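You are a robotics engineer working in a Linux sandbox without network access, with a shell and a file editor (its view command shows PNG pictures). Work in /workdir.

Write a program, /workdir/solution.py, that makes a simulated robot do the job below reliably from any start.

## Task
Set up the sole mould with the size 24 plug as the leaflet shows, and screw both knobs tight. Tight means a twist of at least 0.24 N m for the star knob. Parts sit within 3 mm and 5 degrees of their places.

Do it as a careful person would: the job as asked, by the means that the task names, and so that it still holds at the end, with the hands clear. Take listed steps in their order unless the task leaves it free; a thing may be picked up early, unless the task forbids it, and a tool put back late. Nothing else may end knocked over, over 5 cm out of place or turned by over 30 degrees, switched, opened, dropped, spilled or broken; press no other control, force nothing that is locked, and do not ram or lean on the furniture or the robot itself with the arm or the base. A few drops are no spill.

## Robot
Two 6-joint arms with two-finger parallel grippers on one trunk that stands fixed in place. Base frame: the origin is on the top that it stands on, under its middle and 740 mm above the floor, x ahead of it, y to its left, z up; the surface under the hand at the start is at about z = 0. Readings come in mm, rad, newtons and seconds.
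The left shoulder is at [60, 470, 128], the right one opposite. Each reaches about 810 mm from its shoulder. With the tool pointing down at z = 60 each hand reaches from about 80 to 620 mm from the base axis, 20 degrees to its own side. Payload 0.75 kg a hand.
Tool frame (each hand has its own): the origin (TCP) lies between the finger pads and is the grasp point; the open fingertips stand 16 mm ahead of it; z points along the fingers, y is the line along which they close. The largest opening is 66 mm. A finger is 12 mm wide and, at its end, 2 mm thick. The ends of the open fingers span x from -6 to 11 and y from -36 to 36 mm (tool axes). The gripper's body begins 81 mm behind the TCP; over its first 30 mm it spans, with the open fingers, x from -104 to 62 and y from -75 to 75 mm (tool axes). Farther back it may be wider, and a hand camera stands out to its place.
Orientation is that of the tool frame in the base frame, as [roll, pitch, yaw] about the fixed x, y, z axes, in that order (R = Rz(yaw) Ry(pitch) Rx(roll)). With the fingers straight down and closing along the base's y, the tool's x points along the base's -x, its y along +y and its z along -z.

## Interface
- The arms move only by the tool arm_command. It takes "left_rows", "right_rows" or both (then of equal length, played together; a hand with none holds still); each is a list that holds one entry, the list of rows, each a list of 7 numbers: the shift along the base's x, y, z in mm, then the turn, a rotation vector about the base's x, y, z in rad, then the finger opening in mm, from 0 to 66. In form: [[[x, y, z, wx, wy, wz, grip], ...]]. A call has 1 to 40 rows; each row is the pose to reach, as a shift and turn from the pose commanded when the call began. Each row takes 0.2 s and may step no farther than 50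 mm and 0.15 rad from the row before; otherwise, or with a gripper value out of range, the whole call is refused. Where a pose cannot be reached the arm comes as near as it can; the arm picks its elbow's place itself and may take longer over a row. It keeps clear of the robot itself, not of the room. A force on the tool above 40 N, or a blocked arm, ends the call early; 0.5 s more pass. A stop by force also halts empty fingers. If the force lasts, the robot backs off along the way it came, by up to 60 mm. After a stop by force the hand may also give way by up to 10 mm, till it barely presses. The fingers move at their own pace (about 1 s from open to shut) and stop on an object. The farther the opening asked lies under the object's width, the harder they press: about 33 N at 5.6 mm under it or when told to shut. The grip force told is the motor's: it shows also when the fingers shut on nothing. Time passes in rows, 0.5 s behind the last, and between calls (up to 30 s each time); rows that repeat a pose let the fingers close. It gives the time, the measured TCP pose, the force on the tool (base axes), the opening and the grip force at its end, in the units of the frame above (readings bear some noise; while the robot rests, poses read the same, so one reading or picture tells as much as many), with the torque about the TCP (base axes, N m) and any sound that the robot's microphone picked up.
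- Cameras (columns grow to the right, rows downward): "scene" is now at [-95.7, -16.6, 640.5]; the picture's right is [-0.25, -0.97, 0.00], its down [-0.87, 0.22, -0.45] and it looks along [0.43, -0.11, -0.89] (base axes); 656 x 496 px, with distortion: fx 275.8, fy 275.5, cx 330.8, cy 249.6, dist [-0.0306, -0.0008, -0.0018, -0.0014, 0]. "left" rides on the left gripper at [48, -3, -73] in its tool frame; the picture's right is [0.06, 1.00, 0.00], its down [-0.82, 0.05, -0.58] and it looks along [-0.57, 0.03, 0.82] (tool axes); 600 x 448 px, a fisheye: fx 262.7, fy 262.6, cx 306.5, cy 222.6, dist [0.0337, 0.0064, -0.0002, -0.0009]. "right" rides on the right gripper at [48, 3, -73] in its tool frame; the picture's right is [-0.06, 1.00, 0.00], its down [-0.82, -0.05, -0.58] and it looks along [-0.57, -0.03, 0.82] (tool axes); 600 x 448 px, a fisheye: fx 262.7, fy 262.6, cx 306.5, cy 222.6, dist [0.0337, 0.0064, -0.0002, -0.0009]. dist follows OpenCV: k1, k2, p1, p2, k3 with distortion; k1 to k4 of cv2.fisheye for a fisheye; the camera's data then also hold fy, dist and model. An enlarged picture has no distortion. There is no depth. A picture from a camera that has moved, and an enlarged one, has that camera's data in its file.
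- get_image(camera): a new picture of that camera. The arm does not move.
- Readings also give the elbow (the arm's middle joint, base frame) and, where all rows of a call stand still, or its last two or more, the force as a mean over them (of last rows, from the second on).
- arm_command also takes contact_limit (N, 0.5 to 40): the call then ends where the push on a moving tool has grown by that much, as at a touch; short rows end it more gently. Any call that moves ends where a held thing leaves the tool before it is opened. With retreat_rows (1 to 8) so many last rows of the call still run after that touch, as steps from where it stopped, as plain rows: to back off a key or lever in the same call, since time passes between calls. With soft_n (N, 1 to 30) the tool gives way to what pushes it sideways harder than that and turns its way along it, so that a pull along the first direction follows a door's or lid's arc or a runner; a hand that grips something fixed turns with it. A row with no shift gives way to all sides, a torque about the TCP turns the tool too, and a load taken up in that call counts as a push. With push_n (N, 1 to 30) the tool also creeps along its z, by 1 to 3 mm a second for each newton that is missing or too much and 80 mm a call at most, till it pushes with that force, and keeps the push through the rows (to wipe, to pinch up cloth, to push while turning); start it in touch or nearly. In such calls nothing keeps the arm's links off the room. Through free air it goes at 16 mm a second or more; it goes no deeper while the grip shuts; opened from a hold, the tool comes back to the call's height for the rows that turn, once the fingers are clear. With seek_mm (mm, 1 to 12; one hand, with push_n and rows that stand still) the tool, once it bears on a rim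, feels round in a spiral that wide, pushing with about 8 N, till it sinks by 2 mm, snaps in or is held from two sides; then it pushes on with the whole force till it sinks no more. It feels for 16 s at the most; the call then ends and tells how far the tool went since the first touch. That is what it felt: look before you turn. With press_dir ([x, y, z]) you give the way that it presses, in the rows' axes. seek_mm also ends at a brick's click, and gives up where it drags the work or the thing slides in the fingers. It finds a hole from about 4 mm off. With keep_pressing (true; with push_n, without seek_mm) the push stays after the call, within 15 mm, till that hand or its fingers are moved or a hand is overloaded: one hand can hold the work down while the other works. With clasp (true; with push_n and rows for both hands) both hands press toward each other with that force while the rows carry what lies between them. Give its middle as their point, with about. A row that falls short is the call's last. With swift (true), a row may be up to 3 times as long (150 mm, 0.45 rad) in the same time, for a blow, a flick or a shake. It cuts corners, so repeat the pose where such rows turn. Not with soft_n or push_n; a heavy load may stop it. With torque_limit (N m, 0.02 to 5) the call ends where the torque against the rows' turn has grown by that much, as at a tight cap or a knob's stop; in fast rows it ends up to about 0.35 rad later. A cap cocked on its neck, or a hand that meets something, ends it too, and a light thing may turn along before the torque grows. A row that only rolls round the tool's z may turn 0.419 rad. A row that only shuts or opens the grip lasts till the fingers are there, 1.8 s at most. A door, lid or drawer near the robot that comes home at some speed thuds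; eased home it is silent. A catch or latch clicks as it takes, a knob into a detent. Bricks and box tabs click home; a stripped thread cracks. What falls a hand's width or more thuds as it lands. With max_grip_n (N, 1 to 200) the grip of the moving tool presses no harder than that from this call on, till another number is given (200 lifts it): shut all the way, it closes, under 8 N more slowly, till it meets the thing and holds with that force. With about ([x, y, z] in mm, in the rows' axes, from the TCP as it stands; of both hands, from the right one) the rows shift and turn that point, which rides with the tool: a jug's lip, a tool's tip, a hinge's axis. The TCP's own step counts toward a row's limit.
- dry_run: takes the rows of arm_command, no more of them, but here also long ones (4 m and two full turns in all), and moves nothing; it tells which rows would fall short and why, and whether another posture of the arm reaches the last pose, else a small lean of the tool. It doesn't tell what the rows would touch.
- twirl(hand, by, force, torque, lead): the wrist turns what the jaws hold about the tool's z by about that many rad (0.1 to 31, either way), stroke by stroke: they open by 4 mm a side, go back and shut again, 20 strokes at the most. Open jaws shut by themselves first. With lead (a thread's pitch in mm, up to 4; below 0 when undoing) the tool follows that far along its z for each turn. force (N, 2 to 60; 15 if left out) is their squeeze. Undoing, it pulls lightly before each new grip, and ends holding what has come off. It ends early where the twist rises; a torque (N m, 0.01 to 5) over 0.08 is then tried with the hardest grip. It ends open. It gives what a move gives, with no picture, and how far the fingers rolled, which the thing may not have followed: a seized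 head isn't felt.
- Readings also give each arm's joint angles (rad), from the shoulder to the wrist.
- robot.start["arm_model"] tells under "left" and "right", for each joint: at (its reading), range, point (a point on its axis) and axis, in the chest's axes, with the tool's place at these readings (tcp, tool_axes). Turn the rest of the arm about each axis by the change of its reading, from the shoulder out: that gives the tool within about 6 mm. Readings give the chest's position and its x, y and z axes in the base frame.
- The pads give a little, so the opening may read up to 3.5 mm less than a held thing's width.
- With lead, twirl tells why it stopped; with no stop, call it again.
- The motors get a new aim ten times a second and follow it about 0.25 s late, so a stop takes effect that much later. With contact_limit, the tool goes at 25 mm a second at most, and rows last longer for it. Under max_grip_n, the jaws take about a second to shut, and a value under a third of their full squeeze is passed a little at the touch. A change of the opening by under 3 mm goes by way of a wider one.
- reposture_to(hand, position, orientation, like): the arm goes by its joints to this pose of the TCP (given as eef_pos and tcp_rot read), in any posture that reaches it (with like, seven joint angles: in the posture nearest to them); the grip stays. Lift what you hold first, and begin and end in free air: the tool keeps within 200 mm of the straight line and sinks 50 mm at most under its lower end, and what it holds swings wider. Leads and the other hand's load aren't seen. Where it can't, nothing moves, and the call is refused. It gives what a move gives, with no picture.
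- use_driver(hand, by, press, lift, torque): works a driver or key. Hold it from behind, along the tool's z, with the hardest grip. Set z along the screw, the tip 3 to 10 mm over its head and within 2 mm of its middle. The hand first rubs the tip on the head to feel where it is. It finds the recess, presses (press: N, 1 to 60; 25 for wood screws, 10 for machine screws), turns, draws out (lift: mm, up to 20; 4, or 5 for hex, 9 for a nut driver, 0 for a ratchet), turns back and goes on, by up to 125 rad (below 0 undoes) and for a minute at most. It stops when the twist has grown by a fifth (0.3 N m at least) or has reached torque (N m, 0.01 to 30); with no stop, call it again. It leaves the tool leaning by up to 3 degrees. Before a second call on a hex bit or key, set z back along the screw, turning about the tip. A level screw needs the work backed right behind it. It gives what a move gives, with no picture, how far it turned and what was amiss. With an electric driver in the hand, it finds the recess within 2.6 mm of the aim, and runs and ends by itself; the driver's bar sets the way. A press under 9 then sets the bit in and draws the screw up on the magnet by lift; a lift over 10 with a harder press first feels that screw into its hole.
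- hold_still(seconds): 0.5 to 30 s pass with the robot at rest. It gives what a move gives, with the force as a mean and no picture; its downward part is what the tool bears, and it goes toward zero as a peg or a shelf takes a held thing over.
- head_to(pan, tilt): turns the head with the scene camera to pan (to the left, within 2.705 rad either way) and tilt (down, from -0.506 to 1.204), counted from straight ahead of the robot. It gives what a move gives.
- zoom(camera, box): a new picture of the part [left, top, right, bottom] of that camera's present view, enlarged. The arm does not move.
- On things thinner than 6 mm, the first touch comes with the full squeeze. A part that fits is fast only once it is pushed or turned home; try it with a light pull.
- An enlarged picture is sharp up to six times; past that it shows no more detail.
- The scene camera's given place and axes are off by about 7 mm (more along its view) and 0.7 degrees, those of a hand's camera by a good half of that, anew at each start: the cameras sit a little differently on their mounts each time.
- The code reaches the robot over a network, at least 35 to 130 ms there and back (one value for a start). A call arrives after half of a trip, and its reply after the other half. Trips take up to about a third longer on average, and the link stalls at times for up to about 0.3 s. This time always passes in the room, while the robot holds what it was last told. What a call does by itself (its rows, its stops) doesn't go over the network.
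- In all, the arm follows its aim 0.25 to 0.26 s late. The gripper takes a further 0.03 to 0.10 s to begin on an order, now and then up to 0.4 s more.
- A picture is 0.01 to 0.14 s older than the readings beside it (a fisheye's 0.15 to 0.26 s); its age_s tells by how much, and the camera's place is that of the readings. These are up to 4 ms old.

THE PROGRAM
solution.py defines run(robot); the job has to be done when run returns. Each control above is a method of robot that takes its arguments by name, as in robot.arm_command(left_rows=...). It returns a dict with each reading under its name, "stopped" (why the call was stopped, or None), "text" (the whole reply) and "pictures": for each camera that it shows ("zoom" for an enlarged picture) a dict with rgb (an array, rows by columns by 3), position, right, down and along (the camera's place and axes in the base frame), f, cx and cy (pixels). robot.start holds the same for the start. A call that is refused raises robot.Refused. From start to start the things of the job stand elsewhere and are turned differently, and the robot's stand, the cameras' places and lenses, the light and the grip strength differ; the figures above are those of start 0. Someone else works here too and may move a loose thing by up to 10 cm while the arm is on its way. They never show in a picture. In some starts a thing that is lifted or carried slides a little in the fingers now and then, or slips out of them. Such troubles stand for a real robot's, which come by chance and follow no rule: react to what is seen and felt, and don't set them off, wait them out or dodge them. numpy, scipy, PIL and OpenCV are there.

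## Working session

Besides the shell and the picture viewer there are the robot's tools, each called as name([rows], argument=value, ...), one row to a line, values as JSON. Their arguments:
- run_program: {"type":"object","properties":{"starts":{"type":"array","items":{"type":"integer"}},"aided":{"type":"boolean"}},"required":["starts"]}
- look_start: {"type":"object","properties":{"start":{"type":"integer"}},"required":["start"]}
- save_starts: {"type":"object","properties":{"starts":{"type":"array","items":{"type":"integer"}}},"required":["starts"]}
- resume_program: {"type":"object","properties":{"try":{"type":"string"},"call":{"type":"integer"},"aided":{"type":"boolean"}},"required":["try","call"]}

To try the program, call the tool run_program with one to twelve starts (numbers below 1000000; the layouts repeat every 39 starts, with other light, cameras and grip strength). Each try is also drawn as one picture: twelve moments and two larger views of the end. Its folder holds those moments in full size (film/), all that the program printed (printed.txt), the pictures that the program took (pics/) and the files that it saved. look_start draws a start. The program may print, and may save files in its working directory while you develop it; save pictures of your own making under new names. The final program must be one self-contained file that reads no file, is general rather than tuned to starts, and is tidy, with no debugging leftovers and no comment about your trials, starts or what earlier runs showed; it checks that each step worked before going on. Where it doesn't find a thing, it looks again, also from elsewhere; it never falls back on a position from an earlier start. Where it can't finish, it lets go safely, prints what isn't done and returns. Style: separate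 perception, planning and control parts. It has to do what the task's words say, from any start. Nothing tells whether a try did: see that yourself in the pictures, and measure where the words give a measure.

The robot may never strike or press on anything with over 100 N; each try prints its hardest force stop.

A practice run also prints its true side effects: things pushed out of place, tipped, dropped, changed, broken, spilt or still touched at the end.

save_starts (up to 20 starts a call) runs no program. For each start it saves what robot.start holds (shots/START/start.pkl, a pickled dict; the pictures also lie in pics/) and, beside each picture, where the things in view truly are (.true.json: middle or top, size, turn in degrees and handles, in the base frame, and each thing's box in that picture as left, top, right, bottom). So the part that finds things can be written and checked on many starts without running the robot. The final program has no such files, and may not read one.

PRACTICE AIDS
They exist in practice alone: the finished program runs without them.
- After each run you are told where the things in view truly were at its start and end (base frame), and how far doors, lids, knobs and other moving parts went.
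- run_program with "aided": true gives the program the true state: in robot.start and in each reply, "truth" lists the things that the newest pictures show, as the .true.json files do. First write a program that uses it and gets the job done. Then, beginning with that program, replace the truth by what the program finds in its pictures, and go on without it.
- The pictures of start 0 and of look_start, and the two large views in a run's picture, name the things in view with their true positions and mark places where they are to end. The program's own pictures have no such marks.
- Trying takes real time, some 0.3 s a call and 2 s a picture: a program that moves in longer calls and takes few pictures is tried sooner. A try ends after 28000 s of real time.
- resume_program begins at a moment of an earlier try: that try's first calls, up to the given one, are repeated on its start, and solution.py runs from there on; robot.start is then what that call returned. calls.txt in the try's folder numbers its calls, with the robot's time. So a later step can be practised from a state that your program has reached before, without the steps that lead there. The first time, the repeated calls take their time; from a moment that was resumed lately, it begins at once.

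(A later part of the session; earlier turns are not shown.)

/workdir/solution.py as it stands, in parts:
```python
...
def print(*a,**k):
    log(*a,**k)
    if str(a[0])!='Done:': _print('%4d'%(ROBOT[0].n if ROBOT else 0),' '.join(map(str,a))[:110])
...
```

run_program(starts=[97,98,99,100,101,102,103,104,105,106,119,120], aided=true)

```text
start 97: the program ran to its end; ended at 906 s after 729 calls; force stops 0; side effects: none; picture: runs/069_start97/film.png
truly, at the start (base frame, mm): heel insert middle [181.0, -41.0, 8.0], turned -39.0 degrees; waist insert middle [145.0, 350.0, 8.0], turned 155.0 degrees; toe insert middle [150.0, 224.0, 8.0], turned 18.0 degrees; size plug middle [221.0, -183.0, 8.0], turned 17.0 degrees; ring plate middle [424.0, 244.0, 7.0], turned 97.0 degrees; top plate middle [415.0, -331.0, 22.0], turned 78.0 degrees; star knob middle [487.0, -25.0, 14.0], turned -32.0 degrees; star knob middle [106.0, -10.0, 14.0], turned 30.0 degrees; mould leaflet middle [631.0, -107.0, 133.0], turned -90.0 degrees; size plug middle [255.0, -330.0, 8.0], turned -90.0 degrees; size plug middle [310.0, -360.0, 8.0], turned -90.0 degrees
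truly, at the end (base frame, mm): heel insert middle [365.0, 34.0, 26.0], turned -90.0 degrees; waist insert middle [363.0, -11.0, 26.0], turned -90.0 degrees; toe insert middle [365.0, -64.0, 26.0], turned -90.0 degrees; size plug middle [364.0, -10.0, 26.0], turned -92.0 degrees; ring plate middle [365.0, -20.0, 33.0], turned -90.0 degrees; top plate middle [365.0, -19.0, 59.0], turned -90.0 degrees; star knob middle [402.0, -106.0, 62.0], turned -106.0 degrees; star knob middle [328.0, 66.0, 62.0], turned -48.0 degrees; size plug middle [310.0, -360.0, 8.0], turned -90.0 degrees; size plug middle [255.0, -330.0, 8.0], turned -90.0 degrees

start 98: the program ran to its end; ended at 962 s after 727 calls; force stops 0; side effects: none; picture: runs/069_start98/film.png
truly, at the start (base frame, mm): heel insert middle [322.0, 185.0, 8.0], turned -17.0 degrees; waist insert middle [204.0, 6.0, 8.0], turned 61.0 degrees; toe insert middle [212.0, 189.0, 8.0], turned -100.0 degrees; size plug middle [104.0, -168.0, 8.0], turned 114.0 degrees; ring plate middle [299.0, 372.0, 7.0], turned 74.0 degrees; top plate middle [463.0, -451.0, 22.0], turned -180.0 degrees; star knob middle [302.0, -233.0, 14.0], turned 19.0 degrees; star knob middle [177.0, -114.0, 14.0], turned 107.0 degrees; mould leaflet middle [581.0, -66.0, 133.0], turned -81.0 degrees; size plug middle [255.0, -380.0, 8.0], turned -90.0 degrees; size plug middle [310.0, -410.0, 8.0], turned -90.0 degrees
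truly, at the end (base frame, mm): heel insert middle [365.0, -16.0, 26.0], turned -90.0 degrees; waist insert middle [363.0, -60.0, 26.0], turned -90.0 degrees; toe insert middle [364.0, -114.0, 26.0], turned -90.0 degrees; size plug middle [364.0, -59.0, 26.0], turned -89.0 degrees; ring plate middle [365.0, -70.0, 33.0], turned -90.0 degrees; top plate middle [365.0, -69.0, 59.0], turned -90.0 degrees; star knob middle [328.0, 16.0, 62.0], turned -47.0 degrees; star knob middle [402.0, -156.0, 62.0], turned 12.0 degrees; size plug middle [310.0, -410.0, 8.0], turned -90.0 degrees; size plug middle [255.0, -380.0, 8.0], turned -90.0 degrees; sealed wax tin middle [645.0, -470.0, 30.0], turned -78.0 degrees

start 99: the program ran to its end; ended at 889 s after 727 calls; force stops 0; side effects: none; picture: runs/069_start99/film.png
truly, at the start (base frame, mm): heel insert middle [225.0, 38.0, 8.0], turned -80.0 degrees; waist insert middle [260.0, 110.0, 8.0], turned 106.0 degrees; toe insert middle [193.0, 289.0, 8.0], turned 35.0 degrees; size plug middle [315.0, -286.0, 8.0], turned 2.0 degrees; ring plate middle [435.0, 198.0, 7.0], turned -103.0 degrees; top plate middle [405.0, -349.0, 22.0], turned 91.0 degrees; star knob middle [261.0, -236.0, 14.0], turned -149.0 degrees; star knob middle [243.0, -540.0, 14.0], turned -42.0 degrees; mould leaflet middle [626.0, -6.0, 133.0], turned -89.0 degrees; size plug middle [255.0, -380.0, 8.0], turned -90.0 degrees; size plug middle [310.0, -410.0, 8.0], turned -90.0 degrees
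truly, at the end (base frame, mm): heel insert middle [364.0, -16.0, 26.0], turned -90.0 degrees; waist insert middle [363.0, -60.0, 26.0], turned -90.0 degrees; toe insert middle [364.0, -114.0, 26.0], turned -90.0 degrees; size plug middle [364.0, -59.0, 26.0], turned -89.0 degrees; ring plate middle [365.0, -70.0, 33.0], turned -90.0 degrees; top plate middle [365.0, -69.0, 59.0], turned -90.0 degrees; star knob middle [402.0, -156.0, 62.0], turned 131.0 degrees; star knob middle [328.0, 16.0, 62.0], turned 12.0 degrees; size plug middle [310.0, -410.0, 8.0], turned -90.0 degrees; size plug middle [255.0, -380.0, 8.0], turned -90.0 degrees

start 100: the program ran to its end; ended at 959 s after 774 calls; force stops 0; side effects: none; picture: runs/069_start100/film.png
truly, at the start (base frame, mm): heel insert middle [179.0, 55.0, 8.0], turned 3.0 degrees; waist insert middle [301.0, 284.0, 8.0], turned -30.0 degrees; toe insert middle [178.0, 275.0, 8.0], turned -149.0 degrees; size plug middle [319.0, -238.0, 8.0], turned 124.0 degrees; ring plate middle [516.0, 275.0, 7.0], turned 151.0 degrees; top plate middle [456.0, -485.0, 22.0], turned -65.0 degrees; star knob middle [206.0, -23.0, 14.0], turned -93.0 degrees; star knob middle [194.0, -364.0, 14.0], turned -51.0 degrees; size plug middle [310.0, -410.0, 8.0], turned -90.0 degrees; size plug middle [255.0, -380.0, 8.0], turned -90.0 degrees; sealed wax tin middle [645.0, -470.0, 30.0], turned -78.0 degrees; mould leaflet middle [596.0, -117.0, 133.0], turned -95.0 degrees
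truly, at the end (base frame, mm): heel insert middle [365.0, -16.0, 26.0], turned -90.0 degrees; waist insert middle [364.0, -61.0, 26.0], turned -90.0 degrees; toe insert middle [364.0, -114.0, 26.0], turned -90.0 degrees; size plug middle [364.0, -60.0, 26.0], turned -92.0 degrees; ring plate middle [365.0, -69.0, 33.0], turned -90.0 degrees; top plate middle [364.0, -70.0, 59.0], turned -90.0 degrees; star knob middle [402.0, -156.0, 62.0], turned -169.0 degrees; star knob middle [328.0, 16.0, 62.0], turned -138.0 degrees; size plug middle [310.0, -410.0, 8.0], turned -90.0 degrees; size plug middle [255.0, -380.0, 8.0], turned -90.0 degrees; sealed wax tin middle [645.0, -470.0, 30.0], turned -78.0 degrees

start 101: the program ran to its end; ended at 1103 s after 891 calls; force stops 0; side effects: none; picture: runs/069_start101/film.png
truly, at the start (base frame, mm): heel insert middle [50.0, 268.0, 8.0], turned -42.0 degrees; waist insert middle [147.0, -78.0, 8.0], turned 66.0 degrees; toe insert middle [107.0, 104.0, 8.0], turned 171.0 degrees; size plug middle [114.0, -155.0, 8.0], turned 46.0 degrees; ring plate middle [403.0, 276.0, 7.0], turned -168.0 degrees; top plate middle [405.0, -364.0, 22.0], turned 172.0 degrees; star knob middle [302.0, -471.0, 14.0], turned 71.0 degrees; star knob middle [191.0, -323.0, 14.0], turned -139.0 degrees; mould leaflet middle [544.0, -58.0, 133.0], turned -82.0 degrees; size plug middle [205.0, -380.0, 8.0], turned -90.0 degrees; size plug middle [260.0, -410.0, 8.0], turned -90.0 degrees
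truly, at the end (base frame, mm): ring plate middle [314.0, -70.0, 33.0], turned -90.0 degrees; top plate middle [314.0, -70.0, 59.0], turned -90.0 degrees; star knob middle [278.0, 16.0, 62.0], turned -47.0 degrees; star knob middle [352.0, -156.0, 62.0], turned -167.0 degrees; size plug middle [260.0, -410.0, 8.0], turned -90.0 degrees; size plug middle [205.0, -380.0, 8.0], turned -90.0 degrees; sealed wax tin middle [595.0, -470.0, 30.0], turned -78.0 degrees
 720 Setback: the star knob does not go in

start 102: the program ran to its end; ended at 885 s after 718 calls; force stops 0; side effects: none; picture: runs/069_start102/film.png
truly, at the start (base frame, mm): heel insert middle [388.0, 153.0, 8.0], turned -4.0 degrees; waist insert middle [154.0, 204.0, 8.0], turned -86.0 degrees; toe insert middle [63.0, 137.0, 8.0], turned 81.0 degrees; size plug middle [159.0, -89.0, 8.0], turned 55.0 degrees; ring plate middle [544.0, 350.0, 7.0], turned 132.0 degrees; top plate middle [351.0, -341.0, 22.0], turned 96.0 degrees; star knob middle [191.0, -14.0, 14.0], turned 140.0 degrees; star knob middle [383.0, -175.0, 14.0], turned 120.0 degrees; size plug middle [260.0, -360.0, 8.0], turned -90.0 degrees; sealed wax tin middle [595.0, -420.0, 30.0], turned -78.0 degrees; size plug middle [205.0, -330.0, 8.0], turned -90.0 degrees
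truly, at the end (base frame, mm): heel insert middle [315.0, 34.0, 26.0], turned -90.0 degrees; waist insert middle [313.0, -10.0, 26.0], turned -89.0 degrees; toe insert middle [315.0, -64.0, 26.0], turned -90.0 degrees; size plug middle [314.0, -9.0, 26.0], turned -90.0 degrees; ring plate middle [315.0, -19.0, 33.0], turned -90.0 degrees; top plate middle [315.0, -19.0, 59.0], turned -90.0 degrees; star knob middle [278.0, 66.0, 62.0], turned 12.0 degrees; star knob middle [352.0, -106.0, 62.0], turned 72.0 degrees; size plug middle [260.0, -360.0, 8.0], turned -90.0 degrees; size plug middle [205.0, -330.0, 8.0], turned -90.0 degrees; sealed wax tin middle [595.0, -420.0, 30.0], turned -78.0 degrees

start 103: the program ran to its end; ended at 1062 s after 816 calls; force stops 0; side effects: none; picture: runs/069_start103/film.png
truly, at the start (base frame, mm): heel insert middle [471.0, -80.0, 8.0], turned 71.0 degrees; waist insert middle [112.0, 255.0, 8.0], turned -27.0 degrees; toe insert middle [352.0, 324.0, 8.0], turned -141.0 degrees; size plug middle [176.0, -141.0, 8.0], turned 134.0 degrees; ring plate middle [532.0, 271.0, 7.0], turned 145.0 degrees; top plate middle [452.0, -412.0, 22.0], turned -163.0 degrees; star knob middle [132.0, -71.0, 14.0], turned -169.0 degrees; star knob middle [219.0, -65.0, 14.0], turned 10.0 degrees; mould leaflet middle [634.0, -70.0, 133.0], turned -90.0 degrees; size plug middle [255.0, -380.0, 8.0], turned -90.0 degrees; size plug middle [310.0, -410.0, 8.0], turned -90.0 degrees
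truly, at the end (base frame, mm): heel insert middle [365.0, -16.0, 26.0], turned -90.0 degrees; waist insert middle [364.0, -60.0, 26.0], turned -90.0 degrees; toe insert middle [365.0, -115.0, 26.0], turned -90.0 degrees; size plug middle [364.0, -59.0, 26.0], turned -90.0 degrees; ring plate middle [365.0, -70.0, 33.0], turned -90.0 degrees; top plate middle [364.0, -70.0, 59.0], turned -90.0 degrees; star knob middle [328.0, 16.0, 62.0], turned 74.0 degrees; star knob middle [402.0, -156.0, 62.0], turned -110.0 degrees; size plug middle [310.0, -410.0, 8.0], turned -90.0 degrees; size plug middle [255.0, -380.0, 8.0], turned -90.0 degrees
  48 Setback: the right arm was stopped: stopped in row 7 (right hand): the held thing left the tool; the commanded

start 104: the program ran to its end; ended at 987 s after 807 calls; force stops 0; side effects: none; picture: runs/069_start104/film.png
truly, at the start (base frame, mm): heel insert middle [139.0, -190.0, 8.0], turned -116.0 degrees; waist insert middle [212.0, 336.0, 8.0], turned -14.0 degrees; toe insert middle [94.0, 275.0, 8.0], turned -139.0 degrees; size plug middle [90.0, -350.0, 8.0], turned 147.0 degrees; ring plate middle [399.0, 345.0, 7.0], turned 88.0 degrees; top plate middle [404.0, -385.0, 22.0], turned -76.0 degrees; star knob middle [386.0, -204.0, 14.0], turned -4.0 degrees; star knob middle [257.0, -438.0, 14.0], turned 53.0 degrees; mould leaflet middle [578.0, -14.0, 133.0], turned -91.0 degrees; size plug middle [205.0, -330.0, 8.0], turned -90.0 degrees; size plug middle [260.0, -360.0, 8.0], turned -90.0 degrees
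truly, at the end (base frame, mm): heel insert middle [314.0, 34.0, 26.0], turned -90.0 degrees; waist insert middle [313.0, -10.0, 26.0], turned -90.0 degrees; toe insert middle [315.0, -64.0, 26.0], turned -90.0 degrees; size plug middle [313.0, -10.0, 26.0], turned -92.0 degrees; ring plate middle [315.0, -20.0, 33.0], turned -90.0 degrees; top plate middle [315.0, -20.0, 59.0], turned -90.0 degrees; star knob middle [352.0, -106.0, 62.0], turned -109.0 degrees; star knob middle [278.0, 66.0, 62.0], turned -48.0 degrees; size plug middle [260.0, -360.0, 8.0], turned -90.0 degrees; size plug middle [205.0, -330.0, 8.0], turned -90.0 degrees; sealed wax tin middle [595.0, -420.0, 30.0], turned -78.0 degrees
  37 Setback: the heel insert is not where it was

start 105: the program ran to its end; ended at 973 s after 744 calls; force stops 0; side effects: none; picture: runs/069_start105/film.png
truly, at the start (base frame, mm): heel insert middle [235.0, 161.0, 8.0], turned 35.0 degrees; waist insert middle [122.0, 208.0, 8.0], turned 174.0 degrees; toe insert middle [230.0, 280.0, 8.0], turned 18.0 degrees; size plug middle [501.0, -289.0, 8.0], turned -75.0 degrees; ring plate middle [374.0, 296.0, 7.0], turned 91.0 degrees; top plate middle [348.0, -376.0, 22.0], turned 87.0 degrees; star knob middle [264.0, -525.0, 14.0], turned 45.0 degrees; star knob middle [204.0, -52.0, 14.0], turned 87.0 degrees; mould leaflet middle [548.0, -44.0, 133.0], turned -88.0 degrees; size plug middle [205.0, -380.0, 8.0], turned -90.0 degrees; size plug middle [260.0, -410.0, 8.0], turned -90.0 degrees
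truly, at the end (base frame, mm): heel insert middle [315.0, -16.0, 26.0], turned -91.0 degrees; waist insert middle [314.0, -59.0, 26.0], turned -90.0 degrees; toe insert middle [315.0, -114.0, 26.0], turned -90.0 degrees; size plug middle [314.0, -58.0, 26.0], turned -90.0 degrees; ring plate middle [315.0, -70.0, 33.0], turned -90.0 degrees; top plate middle [315.0, -69.0, 59.0], turned -90.0 degrees; star knob middle [352.0, -156.0, 62.0], turned 12.0 degrees; star knob middle [278.0, 16.0, 62.0], turned -47.0 degrees; size plug middle [260.0, -410.0, 8.0], turned -90.0 degrees; size plug middle [205.0, -380.0, 8.0], turned -90.0 degrees; sealed wax tin middle [595.0, -470.0, 30.0], turned -78.0 degrees

start 106: the program ran to its end; ended at 981 s after 811 calls; force stops 0; side effects: none; picture: runs/069_start106/film.png
truly, at the start (base frame, mm): heel insert middle [95.0, -70.0, 8.0], turned 54.0 degrees; waist insert middle [166.0, 161.0, 8.0], turned -37.0 degrees; toe insert middle [126.0, 336.0, 8.0], turned -137.0 degrees; size plug middle [360.0, -227.0, 8.0], turned -167.0 degrees; ring plate middle [424.0, 251.0, 7.0], turned 22.0 degrees; top plate middle [370.0, -403.0, 22.0], turned 84.0 degrees; star knob middle [169.0, -254.0, 14.0], turned -82.0 degrees; star knob middle [39.0, -290.0, 14.0], turned -84.0 degrees; mould leaflet middle [563.0, -73.0, 133.0], turned -87.0 degrees; size plug middle [205.0, -380.0, 8.0], turned -90.0 degrees; size plug middle [260.0, -410.0, 8.0], turned -90.0 degrees
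truly, at the end (base frame, mm): heel insert middle [315.0, -15.0, 26.0], turned -91.0 degrees; waist insert middle [314.0, -60.0, 26.0], turned -90.0 degrees; toe insert middle [314.0, -114.0, 26.0], turned -90.0 degrees; size plug middle [314.0, -59.0, 26.0], turned -90.0 degrees; ring plate middle [315.0, -70.0, 33.0], turned -90.0 degrees; top plate middle [315.0, -70.0, 59.0], turned -90.0 degrees; star knob middle [352.0, -156.0, 62.0], turned -167.0 degrees; star knob middle [278.0, 16.0, 62.0], turned -19.0 degrees; size plug middle [260.0, -410.0, 8.0], turned -90.0 degrees; size plug middle [205.0, -380.0, 8.0], turned -90.0 degrees; sealed wax tin middle [595.0, -470.0, 30.0], turned -78.0 degrees

start 119: the program ran to its end; ended at 931 s after 734 calls; force stops 0; side effects: none; picture: runs/069_start119/film.png
truly, at the start (base frame, mm): heel insert middle [168.0, 269.0, 8.0], turned 59.0 degrees; waist insert middle [74.0, 321.0, 8.0], turned -78.0 degrees; toe insert middle [206.0, 134.0, 8.0], turned -176.0 degrees; size plug middle [207.0, -328.0, 8.0], turned 72.0 degrees; ring plate middle [429.0, 199.0, 7.0], turned 67.0 degrees; top plate middle [448.0, -440.0, 22.0], turned 180.0 degrees; star knob middle [316.0, -252.0, 14.0], turned 174.0 degrees; star knob middle [483.0, -237.0, 14.0], turned 114.0 degrees; mould leaflet middle [634.0, -70.0, 133.0], turned -90.0 degrees; size plug middle [255.0, -380.0, 8.0], turned -90.0 degrees; size plug middle [310.0, -410.0, 8.0], turned -90.0 degrees
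truly, at the end (base frame, mm): heel insert middle [364.0, -16.0, 26.0], turned -90.0 degrees; waist insert middle [363.0, -61.0, 26.0], turned -90.0 degrees; toe insert middle [365.0, -115.0, 26.0], turned -90.0 degrees; size plug middle [364.0, -60.0, 26.0], turned -87.0 degrees; ring plate middle [365.0, -71.0, 33.0], turned -90.0 degrees; top plate middle [365.0, -70.0, 59.0], turned -90.0 degrees; star knob middle [328.0, 16.0, 62.0], turned -166.0 degrees; star knob middle [402.0, -156.0, 62.0], turned 11.0 degrees; size plug middle [310.0, -410.0, 8.0], turned -90.0 degrees; size plug middle [255.0, -380.0, 8.0], turned -90.0 degrees; sealed wax tin middle [645.0, -470.0, 30.0], turned -78.0 degrees

start 120: the program ran to its end; ended at 962 s after 798 calls; force stops 0; side effects: none; picture: runs/069_start120/film.png
truly, at the start (base frame, mm): heel insert middle [137.0, -94.0, 8.0], turned 144.0 degrees; waist insert middle [215.0, -42.0, 8.0], turned 172.0 degrees; toe insert middle [267.0, 187.0, 8.0], turned 67.0 degrees; size plug middle [91.0, -347.0, 8.0], turned 2.0 degrees; ring plate middle [291.0, 376.0, 7.0], turned -25.0 degrees; top plate middle [406.0, -382.0, 22.0], turned -143.0 degrees; star knob middle [371.0, -219.0, 14.0], turned -77.0 degrees; star knob middle [97.0, -218.0, 14.0], turned -69.0 degrees; mould leaflet middle [525.0, 38.0, 133.0], turned -90.0 degrees; size plug middle [205.0, -330.0, 8.0], turned -90.0 degrees; size plug middle [260.0, -360.0, 8.0], turned -90.0 degrees
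truly, at the end (base frame, mm): heel insert middle [315.0, 35.0, 26.0], turned -90.0 degrees; waist insert middle [314.0, -9.0, 26.0], turned -89.0 degrees; toe insert middle [315.0, -64.0, 26.0], turned -90.0 degrees; size plug middle [314.0, -7.0, 26.0], turned -88.0 degrees; ring plate middle [315.0, -20.0, 33.0], turned -90.0 degrees; top plate middle [315.0, -19.0, 59.0], turned -90.0 degrees; star knob middle [278.0, 66.0, 62.0], turned -167.0 degrees; star knob middle [352.0, -106.0, 62.0], turned -109.0 degrees; size plug middle [260.0, -360.0, 8.0], turned -90.0 degrees; size plug middle [205.0, -330.0, 8.0], turned -90.0 degrees; sealed wax tin middle [595.0, -420.0, 30.0], turned -78.0 degrees
 280 Setback: the size 24 plug does not sit in its place
```

```bash
cd /workdir; cp bak/solution_068.py solution.py; cmp solution.py runs/068_start146/solution.py && echo "final = the file of run 068"; for d in runs/069_start*; do echo -n "$d: "; grep -B6 "tight at" $d/log.txt | grep "stroke" | sed 's/.*\[\(.*\)\].*/\1/' | awk '{printf "%s/%s  ",$(NF-1),$NF}'; grep "tight at" $d/log.txt | awk '{printf " h%.1f",$NF}'; echo; done; awk '$1+0>=595 && $1+0<=790' runs/069_start101/log.txt | grep "MOVE\|rim\|TRUE\|Setback\|down" | cut -c1-130 | head -70
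```

```text
final = the file of run 068
runs/069_start100: 0.51/0.46  0.48/0.5   h-0.2 h1.5
runs/069_start101: 0.43/0.49  0.49/0.46   h0.1 h0.8
runs/069_start102: 0.46/0.42  0.55/0.48   h0.5 h0.1
runs/069_start103: 0.51/0.48  0.43/0.44   h0.1 h1.0
runs/069_start104: 0.47/0.46  0.52/0.49   h-0.1 h1.0
runs/069_start105: 0.51/0.45  0.48/0.45   h-0.0 h0.6
runs/069_start106: 0.43/0.42  0.57/0.51   h0.5 h0.4
runs/069_start119: 0.5/0.49  0.47/0.48   h0.6 h0.6
runs/069_start120: 0.57/0.53  0.49/0.51   h0.6 h0.9
runs/069_start97: 0.45/0.44  0.48/0.44   h0.3 h-0.4
runs/069_start98: 0.5/0.45  0.49/0.49   h0.1 h0.1
runs/069_start99: 0.52/0.5  0.49/0.49   h-0.2 h0.5
 601     TRUE star  [277.  17.  75.] mine-true [-1.  -8.1  1.6] yaw 58.0 -0.3
 606     TRUE star  [280.  17.  75.] mine-true [-0.7 -7.8  1.4] yaw 57.0 -0.7
 606   rim 11.8 low 15.7 high 16.1 [ 2.9  0.7 15.9  0.5 -0.6 -0.5] 12.9
 609     TRUE star  [281.  17.  75.] mine-true [-0.6 -8.7  1.1] yaw 57.0 -1.6
 609   rim 11.8 low 15.4 high 15.9 [ 4.1 -0.2 15.6  0.6 -0.8 -1.3] 10.0
 612     TRUE star  [282.  16.  80.] mine-true [-1.2 -8.1  0.8] yaw 57.0 -2.0
 617     TRUE star  [278.  17.  82.] mine-true [-0.9 -8.2  1.2] yaw 59.0 -0.5
 626     TRUE star  [277.  17.  75.] mine-true [-0.7 -8.7  1.8] yaw 59.0 -0.4
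 631     TRUE star  [280.  18.  75.] mine-true [-1.1 -8.8  1.9] yaw 59.0 -0.2
 631   rim 11.8 low 16.2 high 16.6 [ 2.5  0.8 16.4  0.6 -0.5  0. ] 10.4
 634     TRUE star  [282.  16.  74.] mine-true [-0.3 -8.4  1.7] yaw 58.0 -0.9
 634   rim 11.8 low 15.1 high 15.4 [ 5.2 -0.8 15.2  0.5 -0.2 -0.7] 9.8
 637     TRUE star  [280.  15.  80.] mine-true [-0.1 -8.1  2. ] yaw 58.0 -0.9
 642     TRUE star  [276.  17.  80.] mine-true [-0.2 -8.   1.8] yaw 59.0 -1.0
 651     TRUE star  [277.  17.  79.] mine-true [-0.1 -8.4  1.8] yaw 60.0 0.1
 656     TRUE star  [279.  17.  75.] mine-true [-0.2 -8.2  1.7] yaw 59.0 -0.5
 656   rim 11.8 low 16.1 high 16.4 [ 2.3  0.3 16.2  0.5 -0.1 -0.3] 11.4
 659     TRUE star  [282.  16.  74.] mine-true [-0.8 -8.5  2.1] yaw 59.0 -0.8
 659   rim 11.8 low 15.5 high 15.8 [ 4.7 -1.  15.6  0.6 -0.1 -0.6] 11.5
 662     TRUE star  [280.  14.  81.] mine-true [-0.2 -8.1  1.5] yaw 58.0 -0.6
 667     TRUE star  [278.  17.  84.] mine-true [-0.9 -8.4  2.4] yaw 59.0 -0.5
 676     TRUE star  [276.  17.  78.] mine-true [-0.4 -8.7  1.9] yaw 59.0 -0.5
 681     TRUE star  [277.  17.  78.] mine-true [-1.  -8.1  2.3] yaw 60.0 0.0
 686     TRUE star  [279.  18.  75.] mine-true [-0.3 -8.7  2.3] yaw 59.0 -0.3
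 686   rim 11.8 low 16.6 high 16.9 [ 2.3  0.7 16.8  0.3 -0.4 -0.1] 13.9
 689     TRUE star  [282.  16.  74.] mine-true [-0.8 -8.6  2.1] yaw 59.0 -0.5
 689   rim 11.8 low 15.4 high 15.8 [ 4.7 -1.1 15.6  0.5 -0.1 -0.3] 10.5
 692     TRUE star  [280.  14.  78.] mine-true [-0.4 -8.1  2.7] yaw 59.0 -0.4
 697     TRUE star  [277.  17.  82.] mine-true [-0.4 -8.8  2. ] yaw 59.0 -0.2
 706     TRUE star  [276.  16.  76.] mine-true [-0.4 -8.2  1.9] yaw 59.0 -0.4
 711     TRUE star  [277.  17.  79.] mine-true [-0.3 -8.7  2.1] yaw 59.0 -0.2
 716     TRUE star  [279.  18.  75.] mine-true [-0.5 -8.7  1.9] yaw 59.0 -0.6
 716   rim 11.8 low 16.3 high 16.6 [ 2.   0.8 16.4  0.5 -0.1 -0.4] 14.1
 719     TRUE star  [282.  15.  74.] mine-true [-0.3 -8.2  1.9] yaw 59.0 -0.5
 719   rim 11.8 low 15.2 high 15.5 [ 5.2 -1.8 15.4  0.3 -0.3 -0.3] 9.0
 720 Setback: the star knob does not go in
 728     TRUE star  [187. -25.  66.] mine-true [-1. -8.  2.] yaw 59.0 -0.2
 733     TRUE star  [181. -16.  20.] mine-true [-1.1 -8.3  2.9] yaw 59.0 -0.9
 753 MOVE knob left 0.0 w 34.5 slant 0.00 rest 0.0 True [178. -17.  -0.] (np.float64(0.0), array([277.,   9.]))
 770     TRUE star  [179. -10.  70.] mine-true [-1.1 -7.  -0.3] yaw 60.0 -0.9
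 774     TRUE star  [277.  17. 123.] mine-true [-1.2 -8.  -1. ] yaw -30.0 -90.1
 777     TRUE star  [278.  16.  84.] mine-true [-1.4 -7.3 -0.3] yaw -29.0 -89.8
 782     TRUE star  [278.  16.  83.] mine-true [-1.5 -7.8 -0.6] yaw -30.0 -90.5
```

```bash
cd /workdir; grep -n -i -E "debug|open\(|pickle|truth|trial[s ]|start [0-9]|run [0-9]|imwrite|np\.load|TODO" solution.py | cut -c1-140; echo ---; grep -n -E "^import|^from|^# (=|Percep|Plan|Control|Geom)" solution.py | grep -v "====" ; grep -n "print(" solution.py | cut -c1-120; python3 -c "import solution; print(callable(solution.run))"; cmp solution.py runs/068_start157/solution.py && echo identical; for s in $(seq 146 157); do echo -n "$s: "; grep -c "^Done" runs/068_start$s/printed.txt | tr '\n' ' '; grep -c "Not done" runs/068_start$s/printed.txt; done | tr '\n' ';'
```

```text
1382:    trial = Thing(thing.kind, thing.pose, lying(1.5, 0.03))
---
7:import re
8:from itertools import chain, islice, product
10:import cv2
11:import numpy as np
12:from scipy.interpolate import CubicSpline
13:from scipy.spatial.transform import Rotation
21:# Geometry
347:# Perception
1461:# Planning
1857:# Control
2632:                    print("While letting go:", why)
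2639:                print("Done:", NAMES[STEPS[self.done]])
2643:                print("Setback:", why)
2652:        print("Not done:", ", ".join(NAMES[kind] for kind in STEPS[job.done:]))
2656:        print("The hands are not parked:", why)
True
identical
146: 8 0;147: 8 0;148: 8 0;149: 8 0;150: 8 0;151: 8 0;152: 8 0;153: 8 0;154: 8 0;155: 8 0;156: 8 0;157: 8 0;
```

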